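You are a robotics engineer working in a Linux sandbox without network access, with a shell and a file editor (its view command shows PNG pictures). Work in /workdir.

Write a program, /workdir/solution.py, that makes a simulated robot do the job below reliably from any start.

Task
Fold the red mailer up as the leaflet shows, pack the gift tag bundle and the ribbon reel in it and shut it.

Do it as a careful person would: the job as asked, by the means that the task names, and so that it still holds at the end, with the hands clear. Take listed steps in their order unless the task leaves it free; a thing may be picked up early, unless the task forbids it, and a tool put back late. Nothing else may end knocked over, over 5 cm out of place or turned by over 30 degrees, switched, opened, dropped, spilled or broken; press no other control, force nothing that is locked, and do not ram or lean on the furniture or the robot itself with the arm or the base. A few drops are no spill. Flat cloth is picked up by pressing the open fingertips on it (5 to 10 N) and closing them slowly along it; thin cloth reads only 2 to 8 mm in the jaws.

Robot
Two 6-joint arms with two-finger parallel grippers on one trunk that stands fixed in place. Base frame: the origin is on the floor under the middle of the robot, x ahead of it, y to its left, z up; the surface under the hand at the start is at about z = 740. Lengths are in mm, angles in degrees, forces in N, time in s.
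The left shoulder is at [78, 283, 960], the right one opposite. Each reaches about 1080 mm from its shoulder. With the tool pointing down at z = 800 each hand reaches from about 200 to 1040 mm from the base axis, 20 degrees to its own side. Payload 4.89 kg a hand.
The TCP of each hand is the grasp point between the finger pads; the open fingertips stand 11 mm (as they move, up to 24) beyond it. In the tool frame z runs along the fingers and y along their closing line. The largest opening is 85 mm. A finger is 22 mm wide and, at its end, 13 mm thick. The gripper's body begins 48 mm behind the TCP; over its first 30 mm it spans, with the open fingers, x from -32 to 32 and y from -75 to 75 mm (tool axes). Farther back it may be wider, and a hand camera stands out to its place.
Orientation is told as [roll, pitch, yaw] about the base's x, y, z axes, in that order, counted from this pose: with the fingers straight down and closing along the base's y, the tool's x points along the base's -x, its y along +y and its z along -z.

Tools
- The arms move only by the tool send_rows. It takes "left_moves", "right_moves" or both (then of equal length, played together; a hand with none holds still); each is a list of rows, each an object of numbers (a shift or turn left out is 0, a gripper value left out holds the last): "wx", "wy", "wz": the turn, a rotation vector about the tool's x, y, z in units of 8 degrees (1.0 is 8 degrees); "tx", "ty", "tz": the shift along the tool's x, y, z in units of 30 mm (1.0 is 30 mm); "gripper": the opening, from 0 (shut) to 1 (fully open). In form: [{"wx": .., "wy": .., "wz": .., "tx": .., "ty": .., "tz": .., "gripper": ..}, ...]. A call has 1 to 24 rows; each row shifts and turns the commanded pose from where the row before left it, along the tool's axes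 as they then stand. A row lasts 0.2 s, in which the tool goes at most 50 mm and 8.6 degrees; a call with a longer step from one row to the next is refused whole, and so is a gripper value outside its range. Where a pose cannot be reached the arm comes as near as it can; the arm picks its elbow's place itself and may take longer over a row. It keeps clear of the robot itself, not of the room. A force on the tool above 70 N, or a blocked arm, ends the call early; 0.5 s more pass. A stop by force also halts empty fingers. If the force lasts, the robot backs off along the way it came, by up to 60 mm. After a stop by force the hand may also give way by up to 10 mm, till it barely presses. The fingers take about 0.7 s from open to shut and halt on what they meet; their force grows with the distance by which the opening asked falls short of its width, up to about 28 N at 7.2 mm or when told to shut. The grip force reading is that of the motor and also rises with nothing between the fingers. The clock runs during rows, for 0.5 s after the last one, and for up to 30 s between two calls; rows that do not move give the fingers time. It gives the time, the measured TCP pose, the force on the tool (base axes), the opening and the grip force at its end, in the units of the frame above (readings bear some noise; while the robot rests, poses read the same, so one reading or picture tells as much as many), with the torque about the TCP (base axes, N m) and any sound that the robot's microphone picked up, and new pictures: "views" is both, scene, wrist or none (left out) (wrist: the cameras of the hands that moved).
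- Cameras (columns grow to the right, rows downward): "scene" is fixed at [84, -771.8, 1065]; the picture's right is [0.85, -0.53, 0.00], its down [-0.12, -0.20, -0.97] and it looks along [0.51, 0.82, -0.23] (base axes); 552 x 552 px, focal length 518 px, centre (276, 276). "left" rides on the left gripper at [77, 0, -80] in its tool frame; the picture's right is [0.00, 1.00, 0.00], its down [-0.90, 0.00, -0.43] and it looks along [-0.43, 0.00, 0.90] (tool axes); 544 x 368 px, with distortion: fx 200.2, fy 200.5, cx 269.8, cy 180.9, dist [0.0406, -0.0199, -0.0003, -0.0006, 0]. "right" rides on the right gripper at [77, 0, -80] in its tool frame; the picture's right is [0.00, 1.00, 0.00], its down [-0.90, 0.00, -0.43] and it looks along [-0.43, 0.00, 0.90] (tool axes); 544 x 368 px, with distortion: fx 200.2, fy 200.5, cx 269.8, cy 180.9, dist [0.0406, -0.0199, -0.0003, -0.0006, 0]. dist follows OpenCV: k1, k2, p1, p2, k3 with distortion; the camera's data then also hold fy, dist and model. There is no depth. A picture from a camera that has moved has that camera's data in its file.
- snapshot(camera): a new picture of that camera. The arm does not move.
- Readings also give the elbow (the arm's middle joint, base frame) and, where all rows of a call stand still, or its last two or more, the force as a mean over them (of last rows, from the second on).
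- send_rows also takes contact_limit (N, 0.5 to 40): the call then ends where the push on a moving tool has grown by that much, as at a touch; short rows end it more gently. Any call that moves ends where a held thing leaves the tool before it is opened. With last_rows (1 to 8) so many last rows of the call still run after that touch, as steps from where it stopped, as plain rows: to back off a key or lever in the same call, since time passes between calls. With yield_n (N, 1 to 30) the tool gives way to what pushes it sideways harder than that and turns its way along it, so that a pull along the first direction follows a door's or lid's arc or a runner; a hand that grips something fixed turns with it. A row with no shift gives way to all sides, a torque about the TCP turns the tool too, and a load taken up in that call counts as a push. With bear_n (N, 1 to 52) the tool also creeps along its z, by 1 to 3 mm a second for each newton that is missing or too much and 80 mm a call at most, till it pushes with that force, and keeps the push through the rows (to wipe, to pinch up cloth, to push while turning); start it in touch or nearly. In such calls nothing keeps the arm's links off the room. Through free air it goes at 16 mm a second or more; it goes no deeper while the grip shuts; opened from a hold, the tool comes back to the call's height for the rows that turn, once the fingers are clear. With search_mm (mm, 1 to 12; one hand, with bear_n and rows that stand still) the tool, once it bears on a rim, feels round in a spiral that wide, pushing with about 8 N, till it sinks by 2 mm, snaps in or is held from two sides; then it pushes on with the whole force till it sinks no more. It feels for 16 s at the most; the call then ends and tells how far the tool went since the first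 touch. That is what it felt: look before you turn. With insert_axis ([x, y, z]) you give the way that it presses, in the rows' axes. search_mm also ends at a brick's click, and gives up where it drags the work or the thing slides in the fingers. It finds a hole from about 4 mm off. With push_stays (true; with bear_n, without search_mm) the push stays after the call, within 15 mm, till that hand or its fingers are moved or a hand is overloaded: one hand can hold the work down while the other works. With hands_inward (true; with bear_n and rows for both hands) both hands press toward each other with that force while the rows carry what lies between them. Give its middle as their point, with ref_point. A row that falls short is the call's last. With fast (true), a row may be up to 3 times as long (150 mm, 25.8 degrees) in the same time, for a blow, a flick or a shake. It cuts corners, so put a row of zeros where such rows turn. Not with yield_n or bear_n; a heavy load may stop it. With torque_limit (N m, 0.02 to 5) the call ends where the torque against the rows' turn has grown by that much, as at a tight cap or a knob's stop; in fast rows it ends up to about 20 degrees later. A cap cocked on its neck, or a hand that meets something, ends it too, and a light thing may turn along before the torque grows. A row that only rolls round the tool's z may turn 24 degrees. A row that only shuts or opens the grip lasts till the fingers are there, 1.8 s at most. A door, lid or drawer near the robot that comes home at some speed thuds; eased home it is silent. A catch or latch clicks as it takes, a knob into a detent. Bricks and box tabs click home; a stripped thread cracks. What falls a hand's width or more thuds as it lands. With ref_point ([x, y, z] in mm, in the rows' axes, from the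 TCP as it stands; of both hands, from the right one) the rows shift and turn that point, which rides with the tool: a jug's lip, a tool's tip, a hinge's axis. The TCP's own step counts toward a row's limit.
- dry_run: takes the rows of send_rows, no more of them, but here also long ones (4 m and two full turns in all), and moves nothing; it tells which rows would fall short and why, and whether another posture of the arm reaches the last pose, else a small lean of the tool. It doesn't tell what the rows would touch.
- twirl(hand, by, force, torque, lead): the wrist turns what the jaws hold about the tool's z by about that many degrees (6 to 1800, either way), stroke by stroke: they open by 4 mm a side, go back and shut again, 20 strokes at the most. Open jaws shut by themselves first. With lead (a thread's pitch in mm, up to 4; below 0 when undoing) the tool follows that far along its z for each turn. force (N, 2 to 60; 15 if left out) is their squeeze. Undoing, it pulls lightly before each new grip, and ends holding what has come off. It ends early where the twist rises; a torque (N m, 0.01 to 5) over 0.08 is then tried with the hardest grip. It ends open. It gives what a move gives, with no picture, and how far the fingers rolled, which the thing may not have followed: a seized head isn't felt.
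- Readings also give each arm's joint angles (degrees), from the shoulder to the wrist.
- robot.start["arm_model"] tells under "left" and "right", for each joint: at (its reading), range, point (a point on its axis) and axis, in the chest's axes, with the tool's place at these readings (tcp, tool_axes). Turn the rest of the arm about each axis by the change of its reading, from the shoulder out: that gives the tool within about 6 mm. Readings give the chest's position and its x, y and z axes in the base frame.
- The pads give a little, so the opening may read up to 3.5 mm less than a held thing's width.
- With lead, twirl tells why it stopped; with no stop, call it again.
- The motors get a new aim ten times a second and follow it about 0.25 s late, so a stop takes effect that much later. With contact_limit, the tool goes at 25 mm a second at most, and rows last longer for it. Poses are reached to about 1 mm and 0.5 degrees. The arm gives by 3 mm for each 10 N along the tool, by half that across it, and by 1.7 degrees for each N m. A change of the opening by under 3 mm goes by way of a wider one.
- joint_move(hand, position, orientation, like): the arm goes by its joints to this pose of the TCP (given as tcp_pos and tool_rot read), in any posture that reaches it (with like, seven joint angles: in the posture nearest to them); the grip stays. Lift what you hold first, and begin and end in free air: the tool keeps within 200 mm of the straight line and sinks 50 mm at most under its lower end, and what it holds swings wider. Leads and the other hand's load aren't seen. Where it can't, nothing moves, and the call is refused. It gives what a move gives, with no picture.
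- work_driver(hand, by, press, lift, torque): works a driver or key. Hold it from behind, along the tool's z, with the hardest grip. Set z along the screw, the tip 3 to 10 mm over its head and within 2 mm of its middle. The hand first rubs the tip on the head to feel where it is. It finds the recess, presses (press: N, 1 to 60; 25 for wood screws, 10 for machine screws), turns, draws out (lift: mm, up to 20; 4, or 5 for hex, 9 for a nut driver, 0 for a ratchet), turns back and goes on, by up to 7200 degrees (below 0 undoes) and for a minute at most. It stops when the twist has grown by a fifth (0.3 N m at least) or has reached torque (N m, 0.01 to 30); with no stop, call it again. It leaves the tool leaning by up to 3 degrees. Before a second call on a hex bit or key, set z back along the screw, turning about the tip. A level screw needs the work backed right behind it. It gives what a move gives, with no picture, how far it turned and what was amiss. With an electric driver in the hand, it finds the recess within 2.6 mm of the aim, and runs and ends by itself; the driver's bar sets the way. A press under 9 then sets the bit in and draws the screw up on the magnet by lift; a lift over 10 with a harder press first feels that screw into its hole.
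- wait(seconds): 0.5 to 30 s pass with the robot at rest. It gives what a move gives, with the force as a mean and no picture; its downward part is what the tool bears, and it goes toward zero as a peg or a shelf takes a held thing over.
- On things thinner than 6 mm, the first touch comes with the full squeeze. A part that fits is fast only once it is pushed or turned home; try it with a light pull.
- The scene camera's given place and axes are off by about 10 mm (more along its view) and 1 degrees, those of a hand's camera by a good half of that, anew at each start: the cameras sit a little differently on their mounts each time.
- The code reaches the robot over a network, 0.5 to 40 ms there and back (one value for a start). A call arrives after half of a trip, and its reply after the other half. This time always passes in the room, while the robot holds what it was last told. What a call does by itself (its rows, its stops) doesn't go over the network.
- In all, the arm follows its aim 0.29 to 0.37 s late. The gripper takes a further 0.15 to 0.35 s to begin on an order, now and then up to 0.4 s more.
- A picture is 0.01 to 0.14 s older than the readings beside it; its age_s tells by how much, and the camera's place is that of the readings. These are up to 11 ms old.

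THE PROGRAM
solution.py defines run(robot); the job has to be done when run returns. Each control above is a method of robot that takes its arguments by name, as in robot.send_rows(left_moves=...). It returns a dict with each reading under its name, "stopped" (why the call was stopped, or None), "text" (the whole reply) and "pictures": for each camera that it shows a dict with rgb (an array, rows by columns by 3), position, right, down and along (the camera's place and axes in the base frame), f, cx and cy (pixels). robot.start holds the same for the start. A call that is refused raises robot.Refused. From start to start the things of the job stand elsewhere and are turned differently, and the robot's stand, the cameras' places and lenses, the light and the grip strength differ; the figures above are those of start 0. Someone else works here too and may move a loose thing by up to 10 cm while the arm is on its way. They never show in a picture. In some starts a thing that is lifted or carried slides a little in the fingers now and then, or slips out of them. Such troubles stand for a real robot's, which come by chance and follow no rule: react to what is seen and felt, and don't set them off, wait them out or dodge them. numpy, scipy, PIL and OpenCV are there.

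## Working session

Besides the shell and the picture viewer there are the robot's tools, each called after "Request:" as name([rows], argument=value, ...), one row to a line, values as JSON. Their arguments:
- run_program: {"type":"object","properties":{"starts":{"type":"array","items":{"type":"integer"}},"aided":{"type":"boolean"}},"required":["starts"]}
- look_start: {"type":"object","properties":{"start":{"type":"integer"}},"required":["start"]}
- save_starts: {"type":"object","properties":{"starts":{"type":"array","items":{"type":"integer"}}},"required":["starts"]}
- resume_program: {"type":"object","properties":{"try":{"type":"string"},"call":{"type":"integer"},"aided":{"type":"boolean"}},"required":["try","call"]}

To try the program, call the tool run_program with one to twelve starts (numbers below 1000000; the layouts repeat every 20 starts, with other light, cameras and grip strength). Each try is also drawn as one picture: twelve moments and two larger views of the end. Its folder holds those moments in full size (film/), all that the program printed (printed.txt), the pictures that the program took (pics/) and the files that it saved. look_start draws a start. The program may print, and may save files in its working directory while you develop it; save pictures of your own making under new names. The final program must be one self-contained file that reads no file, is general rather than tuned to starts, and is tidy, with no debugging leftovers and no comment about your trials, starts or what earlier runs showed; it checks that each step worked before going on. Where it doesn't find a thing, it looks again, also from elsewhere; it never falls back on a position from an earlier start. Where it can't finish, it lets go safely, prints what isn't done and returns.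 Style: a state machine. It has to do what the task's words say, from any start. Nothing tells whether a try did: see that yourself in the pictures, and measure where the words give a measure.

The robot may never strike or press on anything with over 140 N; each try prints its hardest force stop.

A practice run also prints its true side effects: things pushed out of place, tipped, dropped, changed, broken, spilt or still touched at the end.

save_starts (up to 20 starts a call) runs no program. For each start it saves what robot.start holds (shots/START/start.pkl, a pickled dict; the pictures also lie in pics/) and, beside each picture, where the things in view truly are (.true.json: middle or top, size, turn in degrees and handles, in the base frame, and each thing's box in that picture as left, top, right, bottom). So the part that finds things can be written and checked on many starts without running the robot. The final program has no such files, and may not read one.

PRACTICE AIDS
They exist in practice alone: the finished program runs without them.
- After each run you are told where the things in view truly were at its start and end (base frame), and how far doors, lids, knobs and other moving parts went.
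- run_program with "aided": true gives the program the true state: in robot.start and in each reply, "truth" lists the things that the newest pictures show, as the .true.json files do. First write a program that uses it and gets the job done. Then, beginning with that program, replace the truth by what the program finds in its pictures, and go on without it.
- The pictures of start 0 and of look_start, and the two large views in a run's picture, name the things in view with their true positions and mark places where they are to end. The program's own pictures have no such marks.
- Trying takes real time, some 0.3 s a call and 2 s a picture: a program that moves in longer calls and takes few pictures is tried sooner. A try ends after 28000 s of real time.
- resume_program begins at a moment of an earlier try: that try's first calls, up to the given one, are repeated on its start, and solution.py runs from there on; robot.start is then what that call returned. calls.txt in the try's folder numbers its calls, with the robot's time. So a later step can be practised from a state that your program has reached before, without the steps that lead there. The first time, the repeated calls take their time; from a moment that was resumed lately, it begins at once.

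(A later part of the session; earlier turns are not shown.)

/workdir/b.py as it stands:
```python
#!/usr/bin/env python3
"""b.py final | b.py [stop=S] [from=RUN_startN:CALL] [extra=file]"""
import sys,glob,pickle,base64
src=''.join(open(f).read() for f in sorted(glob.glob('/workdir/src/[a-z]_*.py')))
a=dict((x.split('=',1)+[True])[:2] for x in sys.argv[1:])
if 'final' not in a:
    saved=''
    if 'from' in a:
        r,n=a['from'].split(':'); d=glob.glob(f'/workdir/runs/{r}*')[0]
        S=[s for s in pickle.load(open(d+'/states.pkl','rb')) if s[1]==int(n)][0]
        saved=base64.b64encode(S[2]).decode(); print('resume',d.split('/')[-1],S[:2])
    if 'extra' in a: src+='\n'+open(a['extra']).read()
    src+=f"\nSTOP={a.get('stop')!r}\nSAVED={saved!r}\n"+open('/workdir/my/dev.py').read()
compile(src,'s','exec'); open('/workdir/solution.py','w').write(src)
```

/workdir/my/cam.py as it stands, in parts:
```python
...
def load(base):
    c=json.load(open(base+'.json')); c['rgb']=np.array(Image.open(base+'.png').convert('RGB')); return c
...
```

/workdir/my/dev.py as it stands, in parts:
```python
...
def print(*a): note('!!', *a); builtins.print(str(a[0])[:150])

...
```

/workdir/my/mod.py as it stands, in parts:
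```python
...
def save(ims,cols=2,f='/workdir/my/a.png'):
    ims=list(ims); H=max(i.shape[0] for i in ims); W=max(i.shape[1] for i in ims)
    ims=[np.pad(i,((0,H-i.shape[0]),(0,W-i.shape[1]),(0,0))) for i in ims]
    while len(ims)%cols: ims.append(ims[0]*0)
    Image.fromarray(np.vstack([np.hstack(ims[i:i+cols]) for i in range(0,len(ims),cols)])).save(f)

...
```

```bash
cd /workdir && cat my/mont.py; cat my/dev.py; P=runs/062_start111/pics; python3 - <<'E'
from PIL import Image, ImageDraw
P='/workdir/runs/062_start111/pics/'
n='277_left 287_left 288_right 291_left 296_right 298_left 299_right 310_left 311_right 313_left 314_right 316_left'.split()
W=Image.new('RGB',(544*3,368*4))
for i,k in enumerate(n):
    im=Image.open(P+k+'.png').convert('RGB'); ImageDraw.Draw(im).text((4,4),k,fill='yellow'); W.paste(im,(544*(i%3),368*(i//3)))
W.save('/workdir/my/a.png')
E
```

```text
import sys
from PIL import Image, ImageDraw
# usage: mont.py out cols scale files...
out=sys.argv[1]; cols=int(sys.argv[2]); sc=float(sys.argv[3]); fs=sys.argv[4:]
ims=[Image.open(f).convert('RGB') for f in fs]
ims=[i.resize((int(i.width*sc),int(i.height*sc)),Image.LANCZOS) for i in ims]
w=max(i.width for i in ims); h=max(i.height for i in ims)
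W=Image.new('RGB',(w*cols,h*((len(ims)+cols-1)//cols)))
for k,i in enumerate(ims):
    ImageDraw.Draw(i).text((3,3),fs[k].split('/')[-1][:-4],fill=(255,255,0))
    W.paste(i,(w*(k%cols),h*(k//cols)))
W.save(out)


# ================================================================= dev harness
import base64, pickle, sys, zlib, builtins, traceback, time as _time
_LINES = []


def note(*a): _LINES.append(' '.join(map(str, a)))


def print(*a): note('!!', *a); builtins.print(str(a[0])[:150])

np.set_printoptions(precision=1, suppress=True, linewidth=220)


def _ab(n):
    return ''.join(w[0] for w in n.split()).upper() if ' ' in n else n


_NAMES = {'front wall': 'front', 'back wall': 'back', 'lid': 'lid', 'tuck flap': 'flap'}
for _h in HANDS:
    _NAMES.update({f'{_h} front ear': f'{_h} front ear', f'{_h} back ear': f'{_h} back ear', f'{_h} outer wall': f'{_h} outer',
                   f'{_h} wall top': f'{_h} top', f'{_h} inner wall': f'{_h} inner', f'{_h} lid wing': f'{_h} wing'})


class Proxy:
    def __init__(s, robot, n=0):
        s.r, s.start, s.Refused, s.n = robot, robot.start, robot.Refused, n
        s.T, s.ang, s.shown, s.m, s.job, s.fresh = {}, {}, {}, None, None, set()
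        s.take(robot.start)

    def take(s, rd):
        s.fresh = set()
        for t in rd.get('truth') or []:
            n = t['name'].replace('red mailer ', '')
            s.T[n] = t
            s.fresh.add(n)
            if n in _NAMES: s.ang[_NAMES[n]] = t['now']
        if 'red mailer' in s.T:
            t = s.T['red mailer']
            x, y, yaw = *t['centre'][:2], t['yaw']
            A, B = [(0, 0)], [t['centre'][:2]]
            for n, p in (('front wall', (0, -WALL_Y)), ('back wall', (0, WALL_Y)), ('left outer wall', (-SIDE_X, 0)), ('right outer wall', (SIDE_X, 0))):
                if n in s.fresh: A.append(p); B.append(s.T[n]['pivot'][:2])
            R = turn('z', yaw)[:2, :2]
            x, y = (np.array(B) - np.array(A) @ R.T).mean(0)
            f = Mailer(x, y, TABLE_Z, yaw)
            for part, key, y0, z0 in (('lid', 'back', WALL_Y, .8), ('left back ear', 'back', WALL_Y, .8), ('right back ear', 'back', WALL_Y, .8), ('left front ear', 'front', -WALL_Y, .8), ('right front ear', 'front', -WALL_Y, .8)):
                if part in s.fresh and key + ' wall' not in s.fresh:
                    ax = vec(*s.T[part]['axis']) @ f.axes
                    q = f.to_local(s.T[part]['pivot'])
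                    if part == 'lid': s.ang[key] = np.degrees(np.arctan2(q[2] - z0, q[1] - y0))
                    else:
                        ax = ax * (1 if 'left' in part else -1)
                        s.ang[key] = np.degrees(np.arctan2(ax[2] * np.sign(y0), ax[1]))
                    s.fresh.add(key + ' wall')
            s.m = f.but(s.ang)

    def news(s):
        o = ''
        for k, v in s.ang.items():
            if abs(v - s.shown.get(k, 0)) > 1.5: o += f' {_ab(k)}={v:.0f}'; s.shown[k] = v
        for n, k in (('red mailer', 'M'), ('gift tag bundle', 'BUN'), ('ribbon reel', 'REEL'), ('mailer leaflet', 'LEAF')):
            if n in s.T:
                t = s.T[n]; v = np.array([*t['centre'], t['yaw'], t['tilt']])
                if np.abs(v - s.shown.get(k, 0)).max() > 1.1: o += f" {k}{v.astype(int).tolist()}"; s.shown[k] = v
        return o

    def __getattr__(s, name):
        def call(**k):
            rd = getattr(s.r, name)(**k)
            if name == 'dry_run': return rd
            s.n += 1; s.take(rd)
            f = sys._getframe(1); who = []
            while f and len(who) < 9:
                if f.f_code.co_name not in ('move', 'go', 'call', '<listcomp>', '<dictcomp>', 'run', 'picture', 'step', 'step_', '<module>', '<lambda>', '<genexpr>'): who.append(f.f_code.co_name)
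                if f.f_code.co_name in ('run', 'step_'): break
                f = f.f_back
            m = s.m or (s.job and s.job.mailer) or bench(0, 0)
            o = f"#{s.n} {rd.get('time', 0):.0f}s {'<'.join(who[:2])}"
            for h in HANDS:
                if name == 'wait' or f'{h}_moves' in k:
                    ax = Rotation.from_euler('xyz', rd[f'{h}_tool_rot'], degrees=True).as_matrix() @ DOWN
                    tip = m.to_local(tip_of(Pose(vec(*rd[f'{h}_tcp_pos']), ax, rd[f'{h}_opening'])))
                    F = vec(*rd.get(f'{h}_mean force', rd[f'{h}_force'])) @ m.axes
                    o += f" {h[0].upper()}({tip[0]:.0f},{tip[1]:.0f},{tip[2]:.1f})o{rd[f'{h}_opening']:.0f}"
                    if np.linalg.norm(F) > 1.3: o += f" F({F[0]:.1f},{F[1]:.1f},{F[2]:.1f})"
            if rd.get('stopped'): o += ' STOP' + ('' if 'changed by as much' in rd['stopped'] else ':' + rd['stopped'][:110])
            for l in rd['text'].split('\n'):
                if any(w in l for w in ('sound', 'short', 'heard', 'click')) and 'stopped' not in l: o += ' [' + l[:140] + ']'
            news = s.news()
            if name != 'snapshot' or news: note(o + news)
            return rd
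        return call


def diff(job):
    m, t = job.mailer, job.arms.robot.m
    if t is None: return f"est {m.origin} {m['yaw']:.1f} " + ' '.join(f'{_ab(k)}={m[k]:.0f}' for k in list(PANELS)[1:] if abs(m[k]) > 3)
    d = t.to_local(m.origin)
    return f"err({d[0]:.1f},{d[1]:.1f},{wrap(m['yaw'] - t['yaw']):.1f}) " + ' '.join(
        f'{_ab(k)}:{m[k]:.0f}/{t[k]:.0f}' for k in list(PANELS)[1:] if abs(m[k] - t[k]) > 4)


_locate, _step, _run, _init, _find_item = Job.locate, Job.step, run, Job.__init__, find_item
LOG, STATES, P = [], [], []


def locate(self, views, creases=()):
    p, before, r = self.arms.robot, self.mailer, None
    try:
        r = _locate(self, views, creases)
        return r
    finally:
        note(f'   locate #{p.n} moved {r and round(r, 1)} share {red_share(views, self.mailer):.2f} {stray_share(views, self.mailer):.2f}', diff(self))
        LOG.append(dict(n=p.n, before=before.state, after=self.mailer.state, truth=p.m and p.m.state, mounts=dict(self.mounts), creases=list(creases),
                        views=[(v.hand, dict(v.picture)) for v in views]))


def find_item(views, name, *a):
    f, t = _find_item(views, name, *a), P[0].T.get(ITEMS[name].title)
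    note(f'   find {name}', f and f.origin[:2], f and round(f['yaw']), 'err', f and t and (f.origin - t['centre'])[:2], f and t and name == 'bundle' and round(wrap(2 * (f['yaw'] - t['yaw'] + 90)) / 2))
    return f


def pack_job(job):
    t = job.table
    return dict(mounts=job.mounts, mailer=job.mailer and job.mailer.state, items={k: v and v.state for k, v in job.items.items()},
                table=t and (t.edge, t.back, np.minimum(t.room, 250).astype(np.uint8), t.foot),
                rest={k: v for k, v in job.__dict__.items() if k not in ('arms', 'mounts', 'mailer', 'items', 'table')})


def init(self, p):
    _init(self, p); p.job = self
    if SAVED:
        sv = pickle.loads(zlib.decompress(base64.b64decode(SAVED))); d = sv['job']; M = lambda s: s and Mailer(0, 0, 0, 0).but(s)
        self.__dict__.update(d['rest'], mounts=d['mounts'], mailer=M(d['mailer']), items={k: M(v) for k, v in d['items'].items()})
        if d['table']:
            t = self.table = Table.__new__(Table); t.edge, t.back, t.room, t.foot = (*d["table"], None)[:4]; t.room = t.room.astype(float); t.ground = Ground(*WHOLE_TABLE, 4, TABLE_Z)
        self.arms.aim = {h: Pose(*v) for h, v in sv['aim'].items()}; self.arms.pressing = sv['pressing'] if isinstance(sv['pressing'], dict) else dict.fromkeys(sv['pressing'], 22)
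        p.n = sv['n']; p.ang = {**sv['ang'], **p.ang}; p.T = {**sv['T'], **p.T}; p.take(p.start); p.news()


class Halt(Exception): pass


def step_(job, *state):
    p = job.arms.robot
    STATES.append((' '.join(state), p.n, zlib.compress(pickle.dumps(dict(n=p.n, job=pack_job(job), aim={h: tuple(v) for h, v in job.arms.aim.items()},
                                                               pressing=dict(job.arms.pressing), ang=dict(p.ang), T=dict(p.T))))))
    note(f'== {" ".join(state)} at call {p.n}')
    if state[0] == STOP: raise Halt
    _step(job, *state)
    if state[0] in ('survey', 'free_mailer'): note("   table", job.table.edge, job.table.foot is not None and job.table.foot[:, :2].round().tolist(), diff(job), job.mounts)


Job.locate, Job.step, Job.__init__ = locate, step_, init


def run(robot):
    p = Proxy(robot); P[:] = [p]
    for x in (_LINES, LOG, STATES): x.clear()
    try:
        HOOK(p) if 'HOOK' in globals() else None
        _run(p)
    except Halt:
        pass
    except Exception:
        print(traceback.format_exc()[-150:]); note(traceback.format_exc())
    pickle.dump(STATES, open('states.pkl', 'wb'))
    pickle.dump(LOG[-12:], open('log.pkl', 'wb'))
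    if p.m: note('TRUE', ' '.join(f'{_ab(k)}={v:.0f}' for k, v in p.ang.items() if abs(v) > 1))
    open('log.txt', 'w').write('\n'.join(_LINES) + '\n')
```

View /workdir/my/a.png

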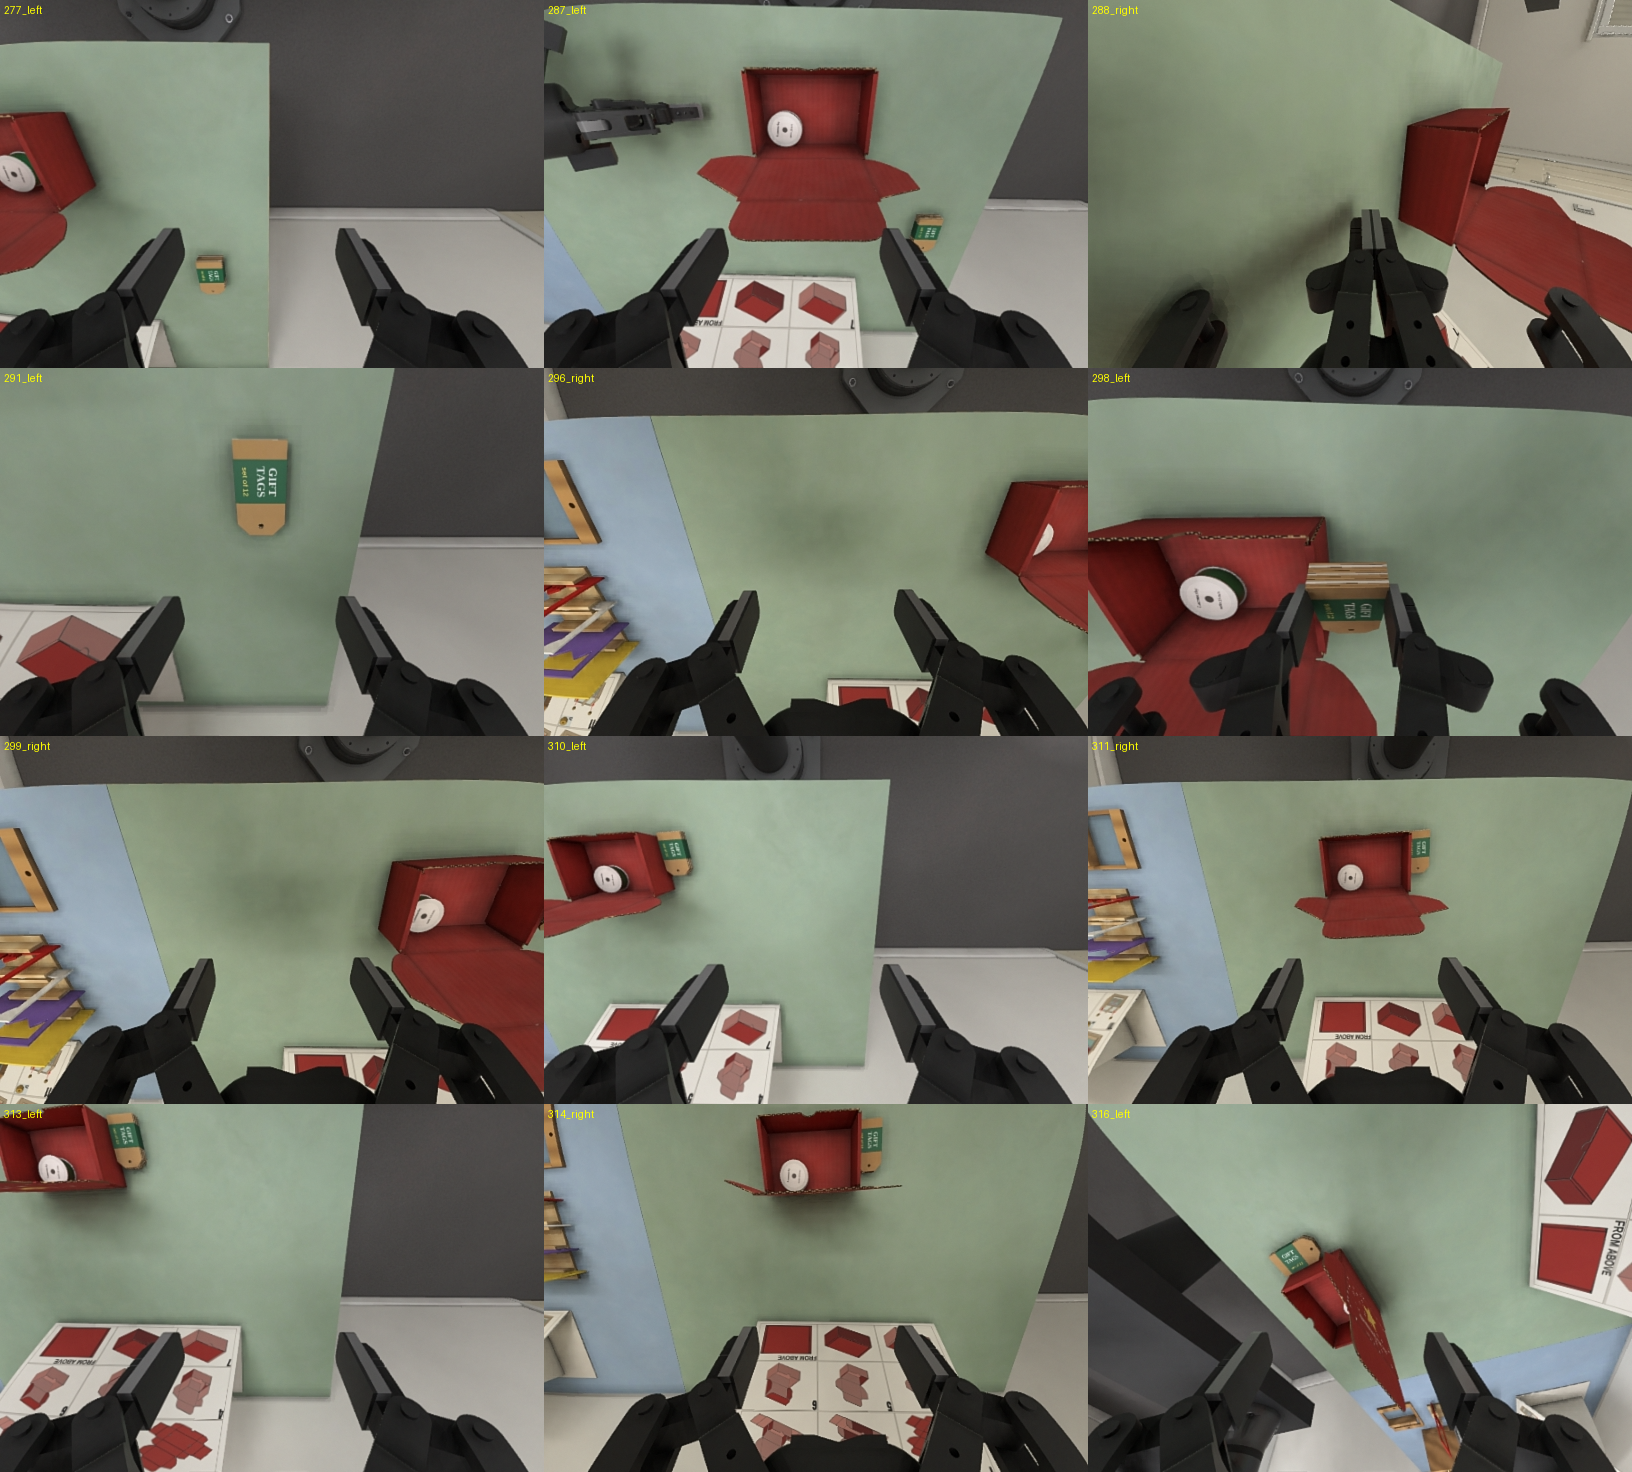

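```bash
cd /workdir && python3 - <<'E'
import glob,json,re,numpy as np
from PIL import Image, ImageDraw
# find pictures in which a hand carries the bundle over the box: left camera height in narrow range, right after
out=[]
for d in sorted(glob.glob('runs/062_start*')):
    for f in sorted(glob.glob(d+'/pics/*_left.json')):
        j=json.load(open(f)); n=int(f.split('/')[-1][:3])
        if n>240 and 915<j['position'][2]<930 and abs(j['along'][2]+0.9)<0.03 : out.append((f,j['position']))
for o in out: print(o)
W=Image.new('RGB',(544*3,368*4))
for i,(k,_) in enumerate(out[:12]):
    im=Image.open(k[:-4]+'png').convert('RGB'); ImageDraw.Draw(im).text((4,4),k,fill='yellow'); W.paste(im,(544*(i%3),368*(i//3)))
W.save('/workdir/my/a.png')
E
cat runs/062_start111/pics/298_left.json
```

```text
('runs/062_start100/pics/367_left.json', [477.5, 9.4, 920.3])
('runs/062_start101/pics/310_left.json', [345.3, 9.7, 922.5])
('runs/062_start102/pics/296_left.json', [428.6, 4.5, 923.5])
('runs/062_start103/pics/300_left.json', [470.7, 18.3, 920.5])
('runs/062_start104/pics/286_left.json', [438.0, 13.3, 921.1])
('runs/062_start105/pics/333_left.json', [331.1, 3.7, 920.4])
('runs/062_start106/pics/301_left.json', [477.8, 7.7, 922.9])
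('runs/062_start107/pics/311_left.json', [517.1, 16.2, 916.8])
('runs/062_start108/pics/317_left.json', [332.4, 5.1, 921.5])
('runs/062_start109/pics/299_left.json', [484.8, 12.0, 925.4])
('runs/062_start110/pics/303_left.json', [334.4, 7.9, 923.6])
('runs/062_start111/pics/298_left.json', [327.7, 9.9, 921.1])
('runs/062_start111/pics/372_left.json', [381.0, 67.1, 920.8])
{"position": [327.7, 9.9, 921.1], "right": [-0.0242, 0.9997, 0.0035], "down": [0.9018, 0.0204, 0.4315], "along": [0.4313, 0.0136, -0.9021], "f": 200.2, "cx": 269.8, "cy": 180.9, "fy": 200.5, "dist": [0.0406, -0.0199, -0.0003, -0.0006, 0], "model": "radial", "age_s": 0.055}
```

View /workdir/my/a.png

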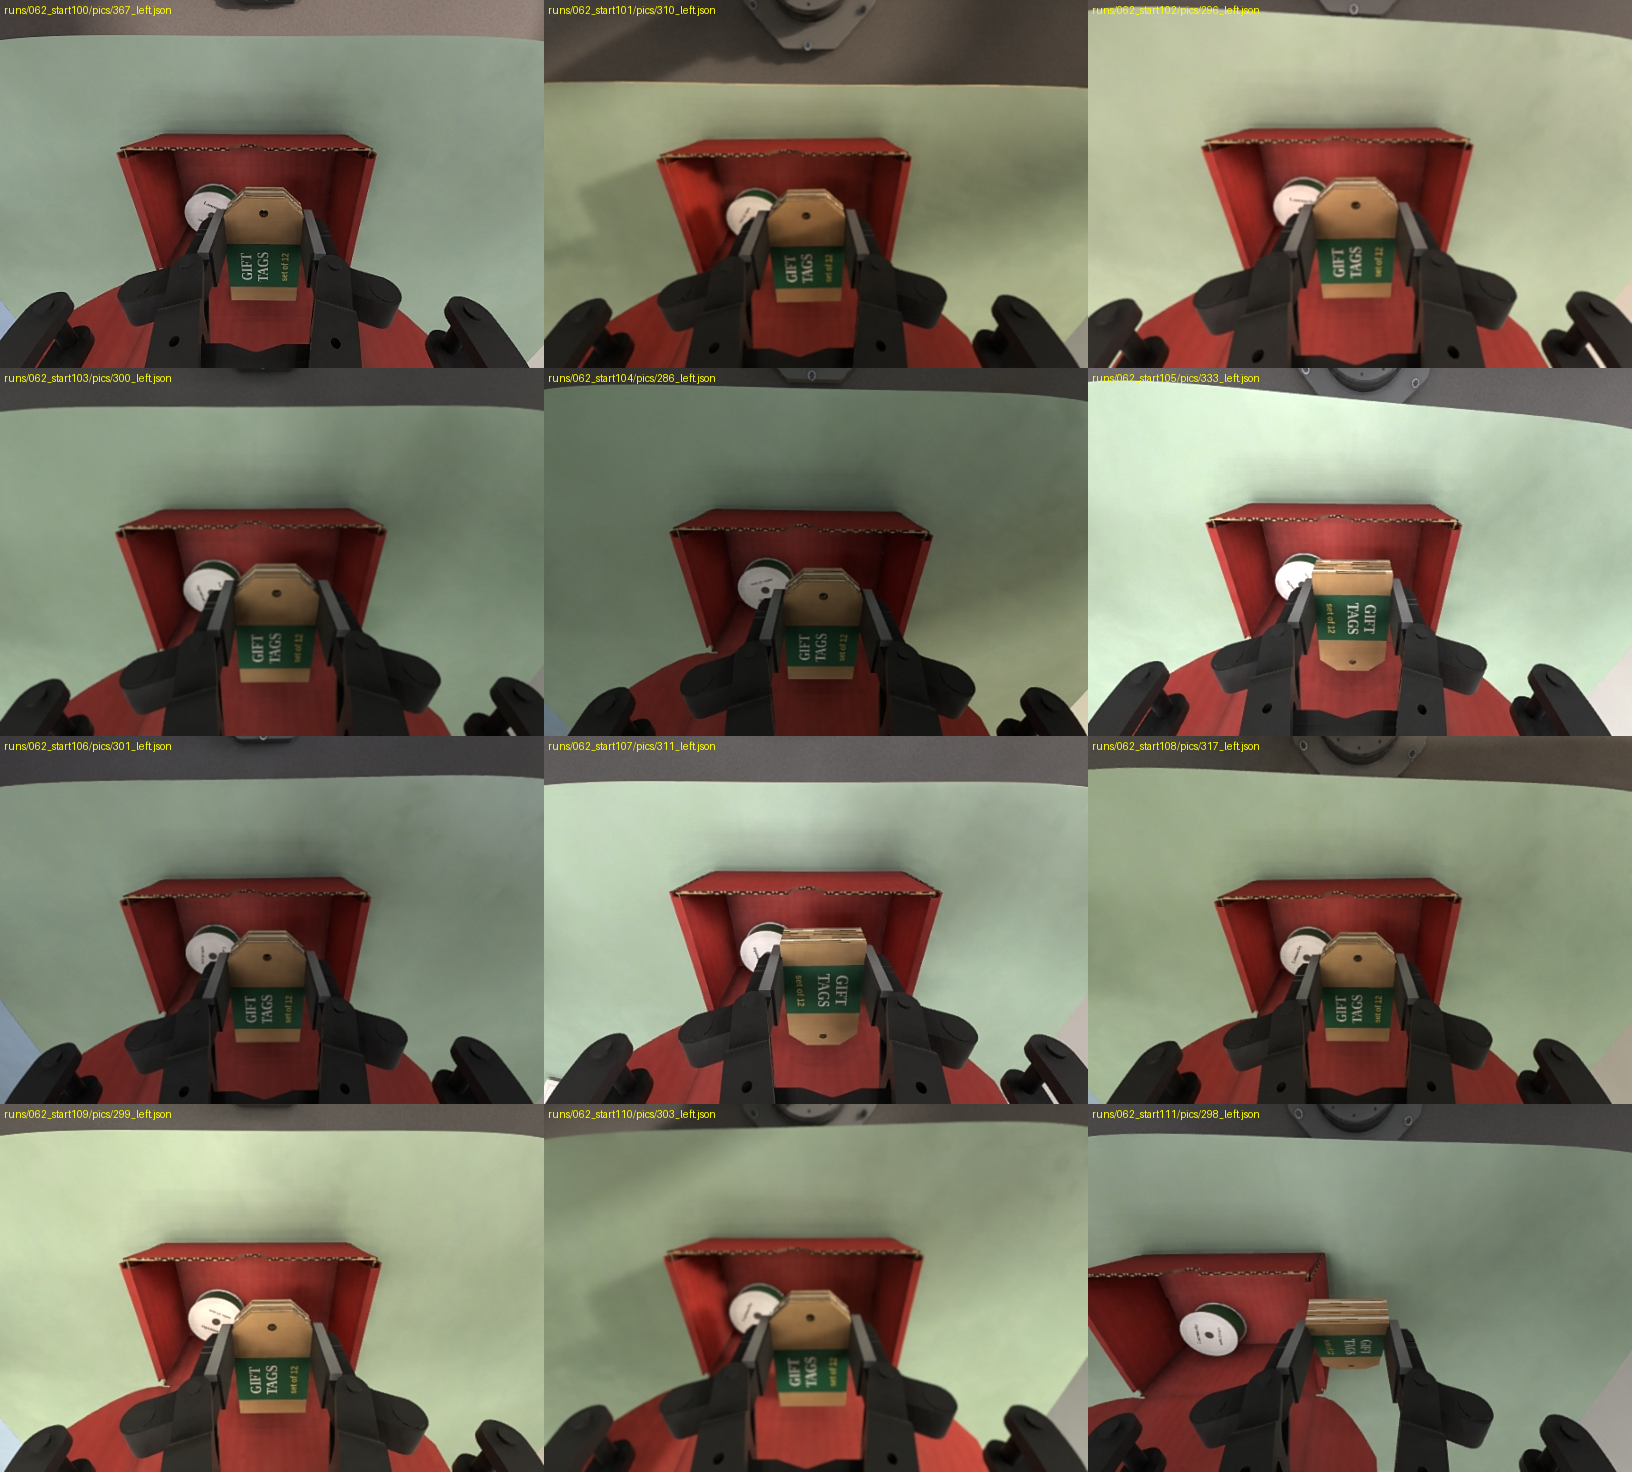

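```bash
cd /workdir && ./b.py && cat S2 L S
```

```text
#!/bin/bash
# S2 RUN: troubles, repeated states and end state for each start
for d in runs/${1}*; do echo "--- $d $(grep -E '^#' $d/log.txt | tail -1 | cut -d' ' -f1,2) repeats: $(grep '^==' $d/log.txt | sed -E 's/^== (.*) at call.*/\1/' | sort | uniq -d | tr '\n' ',')"; grep -B1 -E '^!!' $d/log.txt | grep -E '^(!!|#)' | grep -v withdraw | cut -c1-${2:-150} | head -${3:-8}; grep TRUE $d/log.txt; done
#!/bin/bash
# L RUN_startN [first call] [last call]: print part of the log
d=$(ls -d runs/${1}* | tail -1); awk -v a=${2:-0} -v b=${3:-99999} '{if (match($0,/^#[0-9]+/)) n=substr($0,2,RLENGTH-1)+0} n>=a && n<=b' $d/log.txt | cut -c1-200
#!/bin/bash
# S RUN: one short summary for each start
for d in runs/${1}*; do echo "--- $d"; grep -E '^(==|!!|TRUE)' $d/log.txt | sed -E 's/^== (.*) at call /\1@/; s/ (l|r)(eft|ight)@/_\1@/' | tr '\n' ' ' | cut -c1-${2:-900}; echo; done
```

Request:
run_program(starts=[107,109,110,111,112,113,114,115,116,117,118,119], aided=true)

```text
start 107: the program ran to its end; ended at 900 s after 368 calls; force stops 0; side effects: none; picture: runs/063_start107/film.png
truly, at the start (base frame, mm): red mailer middle [718.0, 35.0, 741.0], turned -174.0 degrees; gift tag bundle middle [708.0, 229.0, 748.0], turned -11.0 degrees; red mailer inside top [718.0, 31.0, 742.0], turned -174.0 degrees; ribbon reel middle [673.0, -324.0, 749.0], turned -169.0 degrees; red mailer right lid wing middle [643.0, -133.0, 741.0], turned to 0.0 degrees (shut 90.0, open 0.0); red mailer tuck flap middle [744.0, -197.0, 741.0], turned to -0.0 degrees (shut 90.0, open 0.0); red mailer lid middle [735.0, -122.0, 741.0], turned to -0.0 degrees (shut 90.0, open 0.0); red mailer right back ear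 middle [627.0, -54.0, 741.0], turned to 0.0 degrees (shut 90.0, open 0.0); red mailer front wall middle [709.0, 114.0, 741.0], turned to 0.0 degrees (shut 90.0, open 0.0); red mailer left front ear middle [809.0, 124.0, 741.0], turned to -0.0 degrees (shut 90.0, open 0.0); red mailer back wall middle [727.0, -44.0, 741.0], turned to -0.0 degrees (shut 90.0, open 0.0); red mailer right front ear middle [609.0, 101.0, 741.0], turned to -0.0 degrees (shut 90.0, open 0.0); red mailer left lid wing middle [829.0, -113.0, 741.0], turned to 0.0 degrees (shut 90.0, open 0.0); red mailer right outer wall middle [609.0, 23.0, 741.0], turned to -0.0 degrees (shut 90.0, open 0.0); red mailer right wall top middle [578.0, 19.0, 741.0], turned to -0.0 degrees (shut 90.0, open 0.0); red mailer right inner wall middle [549.0, 16.0, 741.0], turned to -0.0 degrees (shut 90.0, open 0.0)
truly, at the end (base frame, mm): red mailer right wall top middle [608.0, -74.0, 798.0], turned to 86.1 degrees (shut 90.0, open 0.0); red mailer left wall top middle [608.0, 84.0, 798.0], turned to 86.5 degrees (shut 90.0, open 0.0); red mailer right lid wing middle [608.0, -66.0, 775.0], turned to 93.8 degrees (shut 90.0, open 0.0); red mailer right outer wall middle [608.0, -76.0, 770.0], turned to 89.5 degrees (shut 90.0, open 0.0); red mailer right inner wall middle [608.0, -71.0, 771.0], turned to 93.2 degrees (shut 90.0, open 0.0); red mailer lid middle [608.0, 5.0, 796.0], turned to 91.0 degrees (shut 90.0, open 0.0); red mailer left lid wing middle [608.0, 75.0, 775.0], turned to 97.3 degrees (shut 90.0, open 0.0); red mailer left outer wall middle [608.0, 86.0, 770.0], turned to 89.5 degrees (shut 90.0, open 0.0); red mailer left inner wall middle [608.0, 81.0, 771.0], turned to 92.8 degrees (shut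 90.0, open 0.0); red mailer left front ear middle [577.0, 83.0, 769.0], turned to 89.7 degrees (shut 90.0, open 0.0); red mailer back wall middle [659.0, 5.0, 770.0], turned to 91.3 degrees (shut 90.0, open 0.0); red mailer tuck flap middle [559.0, 5.0, 768.0], turned to 88.4 degrees (shut 90.0, open 0.0); red mailer front wall middle [555.0, 5.0, 769.0], turned to 85.9 degrees (shut 90.0, open 0.0); mailer leaflet middle [1010.0, -220.0, 873.0], turned -97.0 degrees
truly, parts that move: red mailer right lid wing turns from 90 (shut) to 0 (open) degrees: 0 at the start, 0 to 159.4 on the way, 93.8 at the end; red mailer tuck flap turns from 90 (shut) to 0 (open) degrees: -0 at the start, -0.1 to 97.6 on the way, 88.4 at the end; red mailer lid turns from 90 (shut) to 0 (open) degrees: -0 at the start, -28 to 91.1 on the way, 91 at the end; red mailer right back ear turns from 90 (shut) to 0 (open) degrees: 0 at the start, -12.8 to 153.1 on the way, 89.5 at the end; red mailer front wall turns from 90 (shut) to 0 (open) degrees: 0 at the start, 0 to 145.4 on the way, 85.9 at the end; red mailer left front ear turns from 90 (shut) to 0 (open) degrees: -0 at the start, -14.8 to 154.4 on the way, 89.7 at the end; red mailer back wall turns from 90 (shut) to 0 (open) degrees: -0 at the start, -0.1 to 108.3 on the way, 91.3 at the end; red mailer right front ear turns from 90 (shut) to 0 (open) degrees: -0 at the start, -14.8 to 158 on the way, 89.4 at the end
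The mailer is packed and shut.

start 109: the program ran to its end; ended at 828 s after 352 calls; force stops 0; side effects: none; picture: runs/063_start109/film.png
truly, at the start (base frame, mm): red mailer middle [620.0, 6.0, 741.0], turned -116.0 degrees; gift tag bundle middle [777.0, 259.0, 748.0], turned -160.0 degrees; red mailer inside top [623.0, 4.0, 742.0], turned -116.0 degrees; ribbon reel middle [649.0, -264.0, 749.0], turned -115.0 degrees; red mailer right inner wall middle [546.0, -148.0, 741.0], turned to -0.0 degrees (shut 90.0, open 0.0); red mailer right wall top middle [559.0, -121.0, 741.0], turned to -0.0 degrees (shut 90.0, open 0.0); red mailer right outer wall middle [572.0, -93.0, 741.0], turned to -0.0 degrees (shut 90.0, open 0.0); red mailer right back ear middle [646.0, -119.0, 741.0], turned to 0.0 degrees (shut 90.0, open 0.0); red mailer right front ear middle [506.0, -51.0, 741.0], turned to -0.0 degrees (shut 90.0, open 0.0); red mailer left inner wall middle [694.0, 159.0, 741.0], turned to -0.0 degrees (shut 90.0, open 0.0); red mailer left wall top middle [681.0, 132.0, 741.0], turned to -0.0 degrees (shut 90.0, open 0.0); red mailer right lid wing middle [722.0, -148.0, 741.0], turned to 0.0 degrees (shut 90.0, open 0.0); red mailer left front ear middle [593.0, 130.0, 741.0], turned to -0.0 degrees (shut 90.0, open 0.0); red mailer left outer wall middle [667.0, 104.0, 741.0], turned to -0.0 degrees (shut 90.0, open 0.0); red mailer front wall middle [548.0, 40.0, 741.0], turned to 0.0 degrees (shut 90.0, open 0.0); red mailer back wall middle [691.0, -29.0, 741.0], turned to -0.0 degrees (shut 90.0, open 0.0)
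truly, at the end (base frame, mm): red mailer right wall top middle [575.0, -83.0, 798.0], turned to 84.7 degrees (shut 90.0, open 0.0); red mailer left wall top middle [580.0, 75.0, 798.0], turned to 86.7 degrees (shut 90.0, open 0.0); red mailer right lid wing middle [575.0, -75.0, 775.0], turned to 94.5 degrees (shut 90.0, open 0.0); red mailer right outer wall middle [575.0, -85.0, 770.0], turned to 89.5 degrees (shut 90.0, open 0.0); red mailer right inner wall middle [575.0, -80.0, 771.0], turned to 94.5 degrees (shut 90.0, open 0.0); red mailer right front ear middle [545.0, -82.0, 769.0], turned to 89.4 degrees (shut 90.0, open 0.0); red mailer lid middle [578.0, -4.0, 796.0], turned to 90.7 degrees (shut 90.0, open 0.0); red mailer left lid wing middle [579.0, 64.0, 775.0], turned to 100.7 degrees (shut 90.0, open 0.0); red mailer left outer wall middle [580.0, 77.0, 770.0], turned to 89.5 degrees (shut 90.0, open 0.0); red mailer left inner wall middle [580.0, 72.0, 771.0], turned to 92.5 degrees (shut 90.0, open 0.0); red mailer left front ear middle [550.0, 75.0, 769.0], turned to 89.6 degrees (shut 90.0, open 0.0); red mailer back wall middle [628.0, -6.0, 770.0], turned to 91.3 degrees (shut 90.0, open 0.0); red mailer tuck flap middle [528.0, -3.0, 769.0], turned to 88.8 degrees (shut 90.0, open 0.0); red mailer front wall middle [525.0, -3.0, 769.0], turned to 86.3 degrees (shut 90.0, open 0.0); mailer leaflet middle [992.0, 85.0, 873.0], turned -92.0 degrees
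truly, parts that move: red mailer right inner wall turns from 90 (shut) to 0 (open) degrees: -0 at the start, -0 to 155.9 on the way, 94.5 at the end; red mailer right wall top turns from 90 (shut) to 0 (open) degrees: -0 at the start, -0 to 87.8 on the way, 84.7 at the end; red mailer right outer wall turns from 90 (shut) to 0 (open) degrees: -0 at the start, -0 to 90.4 on the way, 89.5 at the end; red mailer right back ear turns from 90 (shut) to 0 (open) degrees: 0 at the start, -17.7 to 151.3 on the way, 89.5 at the end; red mailer right front ear turns from 90 (shut) to 0 (open) degrees: -0 at the start, -13.4 to 161.4 on the way, 89.4 at the end; red mailer left inner wall turns from 90 (shut) to 0 (open) degrees: -0 at the start, -0.1 to 155.8 on the way, 92.5 at the end; red mailer left wall top turns from 90 (shut) to 0 (open) degrees: -0 at the start, -1.1 to 88.6 on the way, 86.7 at the end; red mailer right lid wing turns from 90 (shut) to 0 (open) degrees: 0 at the start, 0 to 160.7 on the way, 94.5 at the end
The mailer is packed and shut.

start 110: the program ran to its end; ended at 822 s after 344 calls; force stops 0; side effects: none; picture: runs/063_start110/film.png
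truly, at the start (base frame, mm): red mailer middle [512.0, -78.0, 741.0], turned -152.0 degrees; gift tag bundle middle [577.0, 169.0, 748.0], turned -123.0 degrees; red mailer inside top [513.0, -82.0, 742.0], turned -152.0 degrees; ribbon reel middle [383.0, -291.0, 749.0], turned 25.0 degrees; red mailer tuck flap middle [622.0, -283.0, 741.0], turned to -0.0 degrees (shut 90.0, open 0.0); red mailer left front ear middle [563.0, 38.0, 741.0], turned to -0.0 degrees (shut 90.0, open 0.0); red mailer lid middle [587.0, -217.0, 741.0], turned to -0.0 degrees (shut 90.0, open 0.0); red mailer left lid wing middle [669.0, -174.0, 741.0], turned to 0.0 degrees (shut 90.0, open 0.0); red mailer front wall middle [474.0, -9.0, 741.0], turned to 0.0 degrees (shut 90.0, open 0.0); red mailer right lid wing middle [505.0, -263.0, 741.0], turned to 0.0 degrees (shut 90.0, open 0.0); red mailer left wall top middle [635.0, -12.0, 741.0], turned to -0.0 degrees (shut 90.0, open 0.0); red mailer left inner wall middle [661.0, 3.0, 741.0], turned to -0.0 degrees (shut 90.0, open 0.0); red mailer left outer wall middle [608.0, -26.0, 741.0], turned to -0.0 degrees (shut 90.0, open 0.0); mailer leaflet middle [863.0, -80.0, 873.0], turned -88.0 degrees; red mailer back wall middle [549.0, -148.0, 741.0], turned to -0.0 degrees (shut 90.0, open 0.0); red mailer left back ear middle [637.0, -99.0, 741.0], turned to 0.0 degrees (shut 90.0, open 0.0)
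truly, at the end (base frame, mm): red mailer right wall top middle [427.0, -76.0, 798.0], turned to 85.0 degrees (shut 90.0, open 0.0); red mailer left wall top middle [434.0, 81.0, 798.0], turned to 85.7 degrees (shut 90.0, open 0.0); red mailer right lid wing middle [427.0, -69.0, 775.0], turned to 92.0 degrees (shut 90.0, open 0.0); red mailer right outer wall middle [427.0, -78.0, 770.0], turned to 89.5 degrees (shut 90.0, open 0.0); red mailer right inner wall middle [427.0, -73.0, 771.0], turned to 94.3 degrees (shut 90.0, open 0.0); red mailer lid middle [430.0, 3.0, 796.0], turned to 91.0 degrees (shut 90.0, open 0.0); red mailer left lid wing middle [434.0, 74.0, 775.0], turned to 91.7 degrees (shut 90.0, open 0.0); red mailer left outer wall middle [435.0, 83.0, 770.0], turned to 89.5 degrees (shut 90.0, open 0.0); red mailer left inner wall middle [434.0, 78.0, 771.0], turned to 93.6 degrees (shut 90.0, open 0.0); red mailer left front ear middle [404.0, 82.0, 769.0], turned to 89.8 degrees (shut 90.0, open 0.0); red mailer tuck flap middle [381.0, 5.0, 768.0], turned to 88.5 degrees (shut 90.0, open 0.0); red mailer front wall middle [378.0, 5.0, 769.0], turned to 86.1 degrees (shut 90.0, open 0.0); red mailer back wall middle [481.0, 0.0, 770.0], turned to 91.3 degrees (shut 90.0, open 0.0); mailer leaflet middle [863.0, -80.0, 873.0], turned -88.0 degrees
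truly, parts that move: red mailer tuck flap turns from 90 (shut) to 0 (open) degrees: -0 at the start, -0 to 100.4 on the way, 88.5 at the end; red mailer left front ear turns from 90 (shut) to 0 (open) degrees: -0 at the start, -16.5 to 159.5 on the way, 89.8 at the end; red mailer lid turns from 90 (shut) to 0 (open) degrees: -0 at the start, -30.2 to 91 on the way, 91 at the end; red mailer left lid wing turns from 90 (shut) to 0 (open) degrees: 0 at the start, 0 to 156 on the way, 91.7 at the end; red mailer front wall turns from 90 (shut) to 0 (open) degrees: 0 at the start, 0 to 148.4 on the way, 86.1 at the end; red mailer right lid wing turns from 90 (shut) to 0 (open) degrees: 0 at the start, 0 to 156.5 on the way, 92 at the end; red mailer left wall top turns from 90 (shut) to 0 (open) degrees: -0 at the start, -1 to 87.9 on the way, 85.7 at the end; red mailer left inner wall turns from 90 (shut) to 0 (open) degrees: -0 at the start, -0 to 155.6 on the way, 93.6 at the end
The mailer is packed and shut.

start 111: the program ran to its end; ended at 865 s after 364 calls; force stops 0; side effects: none; picture: runs/063_start111/film.png
truly, at the start (base frame, mm): red mailer middle [485.0, -163.0, 741.0], turned -96.0 degrees; gift tag bundle middle [565.0, 97.0, 748.0], turned -63.0 degrees; red mailer inside top [489.0, -164.0, 742.0], turned -96.0 degrees; ribbon reel middle [396.0, -442.0, 749.0], turned 45.0 degrees; snow card middle [558.0, -740.0, 796.0], turned -90.0 degrees; red mailer left inner wall middle [502.0, 6.0, 741.0], turned to -0.0 degrees (shut 90.0, open 0.0); village card middle [510.0, -740.0, 796.0], turned -90.0 degrees; mountain card middle [606.0, -740.0, 796.0], turned -90.0 degrees; red mailer left wall top middle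 [499.0, -24.0, 741.0], turned to -0.0 degrees (shut 90.0, open 0.0); backing card middle [654.0, -740.0, 796.0], turned -90.0 degrees; red mailer left outer wall middle [496.0, -54.0, 741.0], turned to -0.0 degrees (shut 90.0, open 0.0); red mailer left back ear middle [572.0, -71.0, 741.0], turned to 0.0 degrees (shut 90.0, open 0.0); card holder middle [582.0, -740.0, 754.0], turned -90.0 degrees; red mailer left front ear middle [417.0, -55.0, 741.0], turned to -0.0 degrees (shut 90.0, open 0.0); red mailer left lid wing middle [652.0, -86.0, 741.0], turned to 0.0 degrees (shut 90.0, open 0.0); frame lid middle [395.0, -740.0, 753.0], turned -90.0 degrees
truly, at the end (base frame, mm): red mailer right wall top middle [434.0, -75.0, 798.0], turned to 86.7 degrees (shut 90.0, open 0.0); red mailer left wall top middle [433.0, 82.0, 798.0], turned to 86.9 degrees (shut 90.0, open 0.0); red mailer right lid wing middle [434.0, -67.0, 775.0], turned to 94.5 degrees (shut 90.0, open 0.0); red mailer right outer wall middle [434.0, -78.0, 770.0], turned to 89.5 degrees (shut 90.0, open 0.0); red mailer right inner wall middle [434.0, -72.0, 771.0], turned to 92.5 degrees (shut 90.0, open 0.0); red mailer lid middle [433.0, 4.0, 796.0], turned to 91.0 degrees (shut 90.0, open 0.0); red mailer left lid wing middle [433.0, 74.0, 775.0], turned to 94.6 degrees (shut 90.0, open 0.0); red mailer left outer wall middle [433.0, 85.0, 770.0], turned to 89.5 degrees (shut 90.0, open 0.0); red mailer left inner wall middle [433.0, 79.0, 770.0], turned to 92.4 degrees (shut 90.0, open 0.0); red mailer left front ear middle [402.0, 82.0, 769.0], turned to 89.8 degrees (shut 90.0, open 0.0); red mailer back wall middle [484.0, 4.0, 770.0], turned to 91.3 degrees (shut 90.0, open 0.0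); red mailer tuck flap middle [384.0, 3.0, 769.0], turned to 88.5 degrees (shut 90.0, open 0.0); red mailer front wall middle [381.0, 3.0, 769.0], turned to 86.0 degrees (shut 90.0, open 0.0)
truly, parts that move: red mailer left inner wall turns from 90 (shut) to 0 (open) degrees: -0 at the start, -0 to 155.9 on the way, 92.4 at the end; red mailer left wall top turns from 90 (shut) to 0 (open) degrees: -0 at the start, -1.1 to 88.5 on the way, 86.9 at the end; red mailer left outer wall turns from 90 (shut) to 0 (open) degrees: -0 at the start, -0.5 to 90.5 on the way, 89.5 at the end; red mailer left back ear turns from 90 (shut) to 0 (open) degrees: 0 at the start, -14.1 to 150.1 on the way, 89.5 at the end; red mailer left front ear turns from 90 (shut) to 0 (open) degrees: -0 at the start, -11 to 159.5 on the way, 89.8 at the end; red mailer left lid wing turns from 90 (shut) to 0 (open) degrees: 0 at the start, 0 to 160.7 on the way, 94.6 at the end; red mailer back wall turns from 90 (shut) to 0 (open) degrees: -0 at the start, -0.1 to 106.9 on the way, 91.3 at the end; red mailer right outer wall turns from 90 (shut) to 0 (open) degrees: -0 at the start, -0.1 to 90.4 on the way, 89.5 at the end
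pack reel: the arm was stopped: stopped in row 16 (right hand): the held thing left the tool; the commanded pose is now the measured one
The mailer is packed and shut.

start 112: the program ran to its end; ended at 817 s after 342 calls; force stops 0; side effects: none; picture: runs/063_start112/film.png
truly, at the start (base frame, mm): red mailer middle [420.0, 60.0, 741.0], turned -35.0 degrees; gift tag bundle middle [369.0, 268.0, 748.0], turned 59.0 degrees; red mailer inside top [423.0, 63.0, 742.0], turned -35.0 degrees; ribbon reel middle [432.0, -340.0, 749.0], turned -25.0 degrees; red mailer tuck flap middle [553.0, 252.0, 741.0], turned to -0.0 degrees (shut 90.0, open 0.0); mailer leaflet middle [856.0, -48.0, 873.0], turned -90.0 degrees; red mailer right inner wall middle [561.0, -37.0, 741.0], turned to -0.0 degrees (shut 90.0, open 0.0); red mailer lid middle [510.0, 190.0, 741.0], turned to -0.0 degrees (shut 90.0, open 0.0); red mailer right wall top middle [536.0, -20.0, 741.0], turned to -0.0 degrees (shut 90.0, open 0.0); red mailer left lid wing middle [434.0, 244.0, 741.0], turned to 0.0 degrees (shut 90.0, open 0.0); red mailer right front ear middle [459.0, -61.0, 741.0], turned to -0.0 degrees (shut 90.0, open 0.0); red mailer right lid wing middle [588.0, 137.0, 741.0], turned to 0.0 degrees (shut 90.0, open 0.0); red mailer right outer wall middle [511.0, -2.0, 741.0], turned to -0.0 degrees (shut 90.0, open 0.0); red mailer back wall middle [466.0, 125.0, 741.0], turned to -0.0 degrees (shut 90.0, open 0.0); red mailer left back ear middle [382.0, 181.0, 741.0], turned to 0.0 degrees (shut 90.0, open 0.0); red mailer right back ear middle [547.0, 67.0, 741.0], turned to 0.0 degrees (shut 90.0, open 0.0)
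truly, at the end (base frame, mm): red mailer right wall top middle [430.0, -76.0, 798.0], turned to 86.9 degrees (shut 90.0, open 0.0); red mailer left wall top middle [426.0, 81.0, 798.0], turned to 86.6 degrees (shut 90.0, open 0.0); red mailer right lid wing middle [429.0, -69.0, 775.0], turned to 93.5 degrees (shut 90.0, open 0.0); red mailer right outer wall middle [430.0, -79.0, 770.0], turned to 89.5 degrees (shut 90.0, open 0.0); red mailer right inner wall middle [430.0, -74.0, 770.0], turned to 92.3 degrees (shut 90.0, open 0.0); red mailer right front ear middle [399.0, -77.0, 769.0], turned to 89.4 degrees (shut 90.0, open 0.0); red mailer lid middle [428.0, 2.0, 796.0], turned to 91.0 degrees (shut 90.0, open 0.0); red mailer left lid wing middle [426.0, 73.0, 775.0], turned to 95.6 degrees (shut 90.0, open 0.0); red mailer left outer wall middle [426.0, 83.0, 770.0], turned to 89.5 degrees (shut 90.0, open 0.0); red mailer left inner wall middle [426.0, 78.0, 771.0], turned to 92.6 degrees (shut 90.0, open 0.0); red mailer back wall middle [478.0, 4.0, 770.0], turned to 91.3 degrees (shut 90.0, open 0.0); red mailer left front ear middle [395.0, 80.0, 769.0], turned to 89.8 degrees (shut 90.0, open 0.0); red mailer tuck flap middle [378.0, 1.0, 769.0], turned to 88.5 degrees (shut 90.0, open 0.0); red mailer front wall middle [375.0, 1.0, 769.0], turned to 86.1 degrees (shut 90.0, open 0.0); mailer leaflet middle [856.0, -48.0, 873.0], turned -90.0 degrees
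truly, parts that move: red mailer tuck flap turns from 90 (shut) to 0 (open) degrees: -0 at the start, -0 to 101.3 on the way, 88.5 at the end; red mailer right inner wall turns from 90 (shut) to 0 (open) degrees: -0 at the start, -0 to 155.9 on the way, 92.3 at the end; red mailer lid turns from 90 (shut) to 0 (open) degrees: -0 at the start, -31.9 to 91 on the way, 91 at the end; red mailer right wall top turns from 90 (shut) to 0 (open) degrees: -0 at the start, -0 to 89.5 on the way, 86.9 at the end; red mailer left lid wing turns from 90 (shut) to 0 (open) degrees: 0 at the start, 0 to 162.4 on the way, 95.6 at the end; red mailer right front ear turns from 90 (shut) to 0 (open) degrees: -0 at the start, -15 to 157.9 on the way, 89.4 at the end; red mailer right lid wing turns from 90 (shut) to 0 (open) degrees: 0 at the start, 0 to 159 on the way, 93.5 at the end; red mailer right outer wall turns from 90 (shut) to 0 (open) degrees: -0 at the start, -0.1 to 90.4 on the way, 89.5 at the end
The mailer is packed and shut.

start 113: the program ran to its end; ended at 834 s after 340 calls; force stops 0; side effects: none; picture: runs/063_start113/film.png
truly, at the start (base frame, mm): red mailer middle [589.0, -82.0, 741.0], turned -153.0 degrees; gift tag bundle middle [493.0, 79.0, 748.0], turned -149.0 degrees; red mailer inside top [591.0, -85.0, 742.0], turned -153.0 degrees; ribbon reel middle [558.0, -414.0, 749.0], turned 150.0 degrees; red mailer left front ear middle [644.0, 33.0, 741.0], turned to -0.0 degrees (shut 90.0, open 0.0); red mailer front wall middle [554.0, -11.0, 741.0], turned to 0.0 degrees (shut 90.0, open 0.0); red mailer right lid wing middle [577.0, -266.0, 741.0], turned to 0.0 degrees (shut 90.0, open 0.0); red mailer left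 outer wall middle [687.0, -32.0, 741.0], turned to -0.0 degrees (shut 90.0, open 0.0); red mailer left wall top middle [715.0, -18.0, 741.0], turned to -0.0 degrees (shut 90.0, open 0.0); red mailer left inner wall middle [741.0, -5.0, 741.0], turned to -0.0 degrees (shut 90.0, open 0.0); red mailer right back ear middle [535.0, -196.0, 741.0], turned to 0.0 degrees (shut 90.0, open 0.0); red mailer right front ear middle [464.0, -57.0, 741.0], turned to -0.0 degrees (shut 90.0, open 0.0); red mailer tuck flap middle [694.0, -290.0, 741.0], turned to -0.0 degrees (shut 90.0, open 0.0); red mailer lid middle [660.0, -223.0, 741.0], turned to -0.0 degrees (shut 90.0, open 0.0); red mailer right inner wall middle [437.0, -158.0, 741.0], turned to -0.0 degrees (shut 90.0, open 0.0); red mailer left back ear middle [714.0, -106.0, 741.0], turned to 0.0 degrees (shut 90.0, open 0.0)
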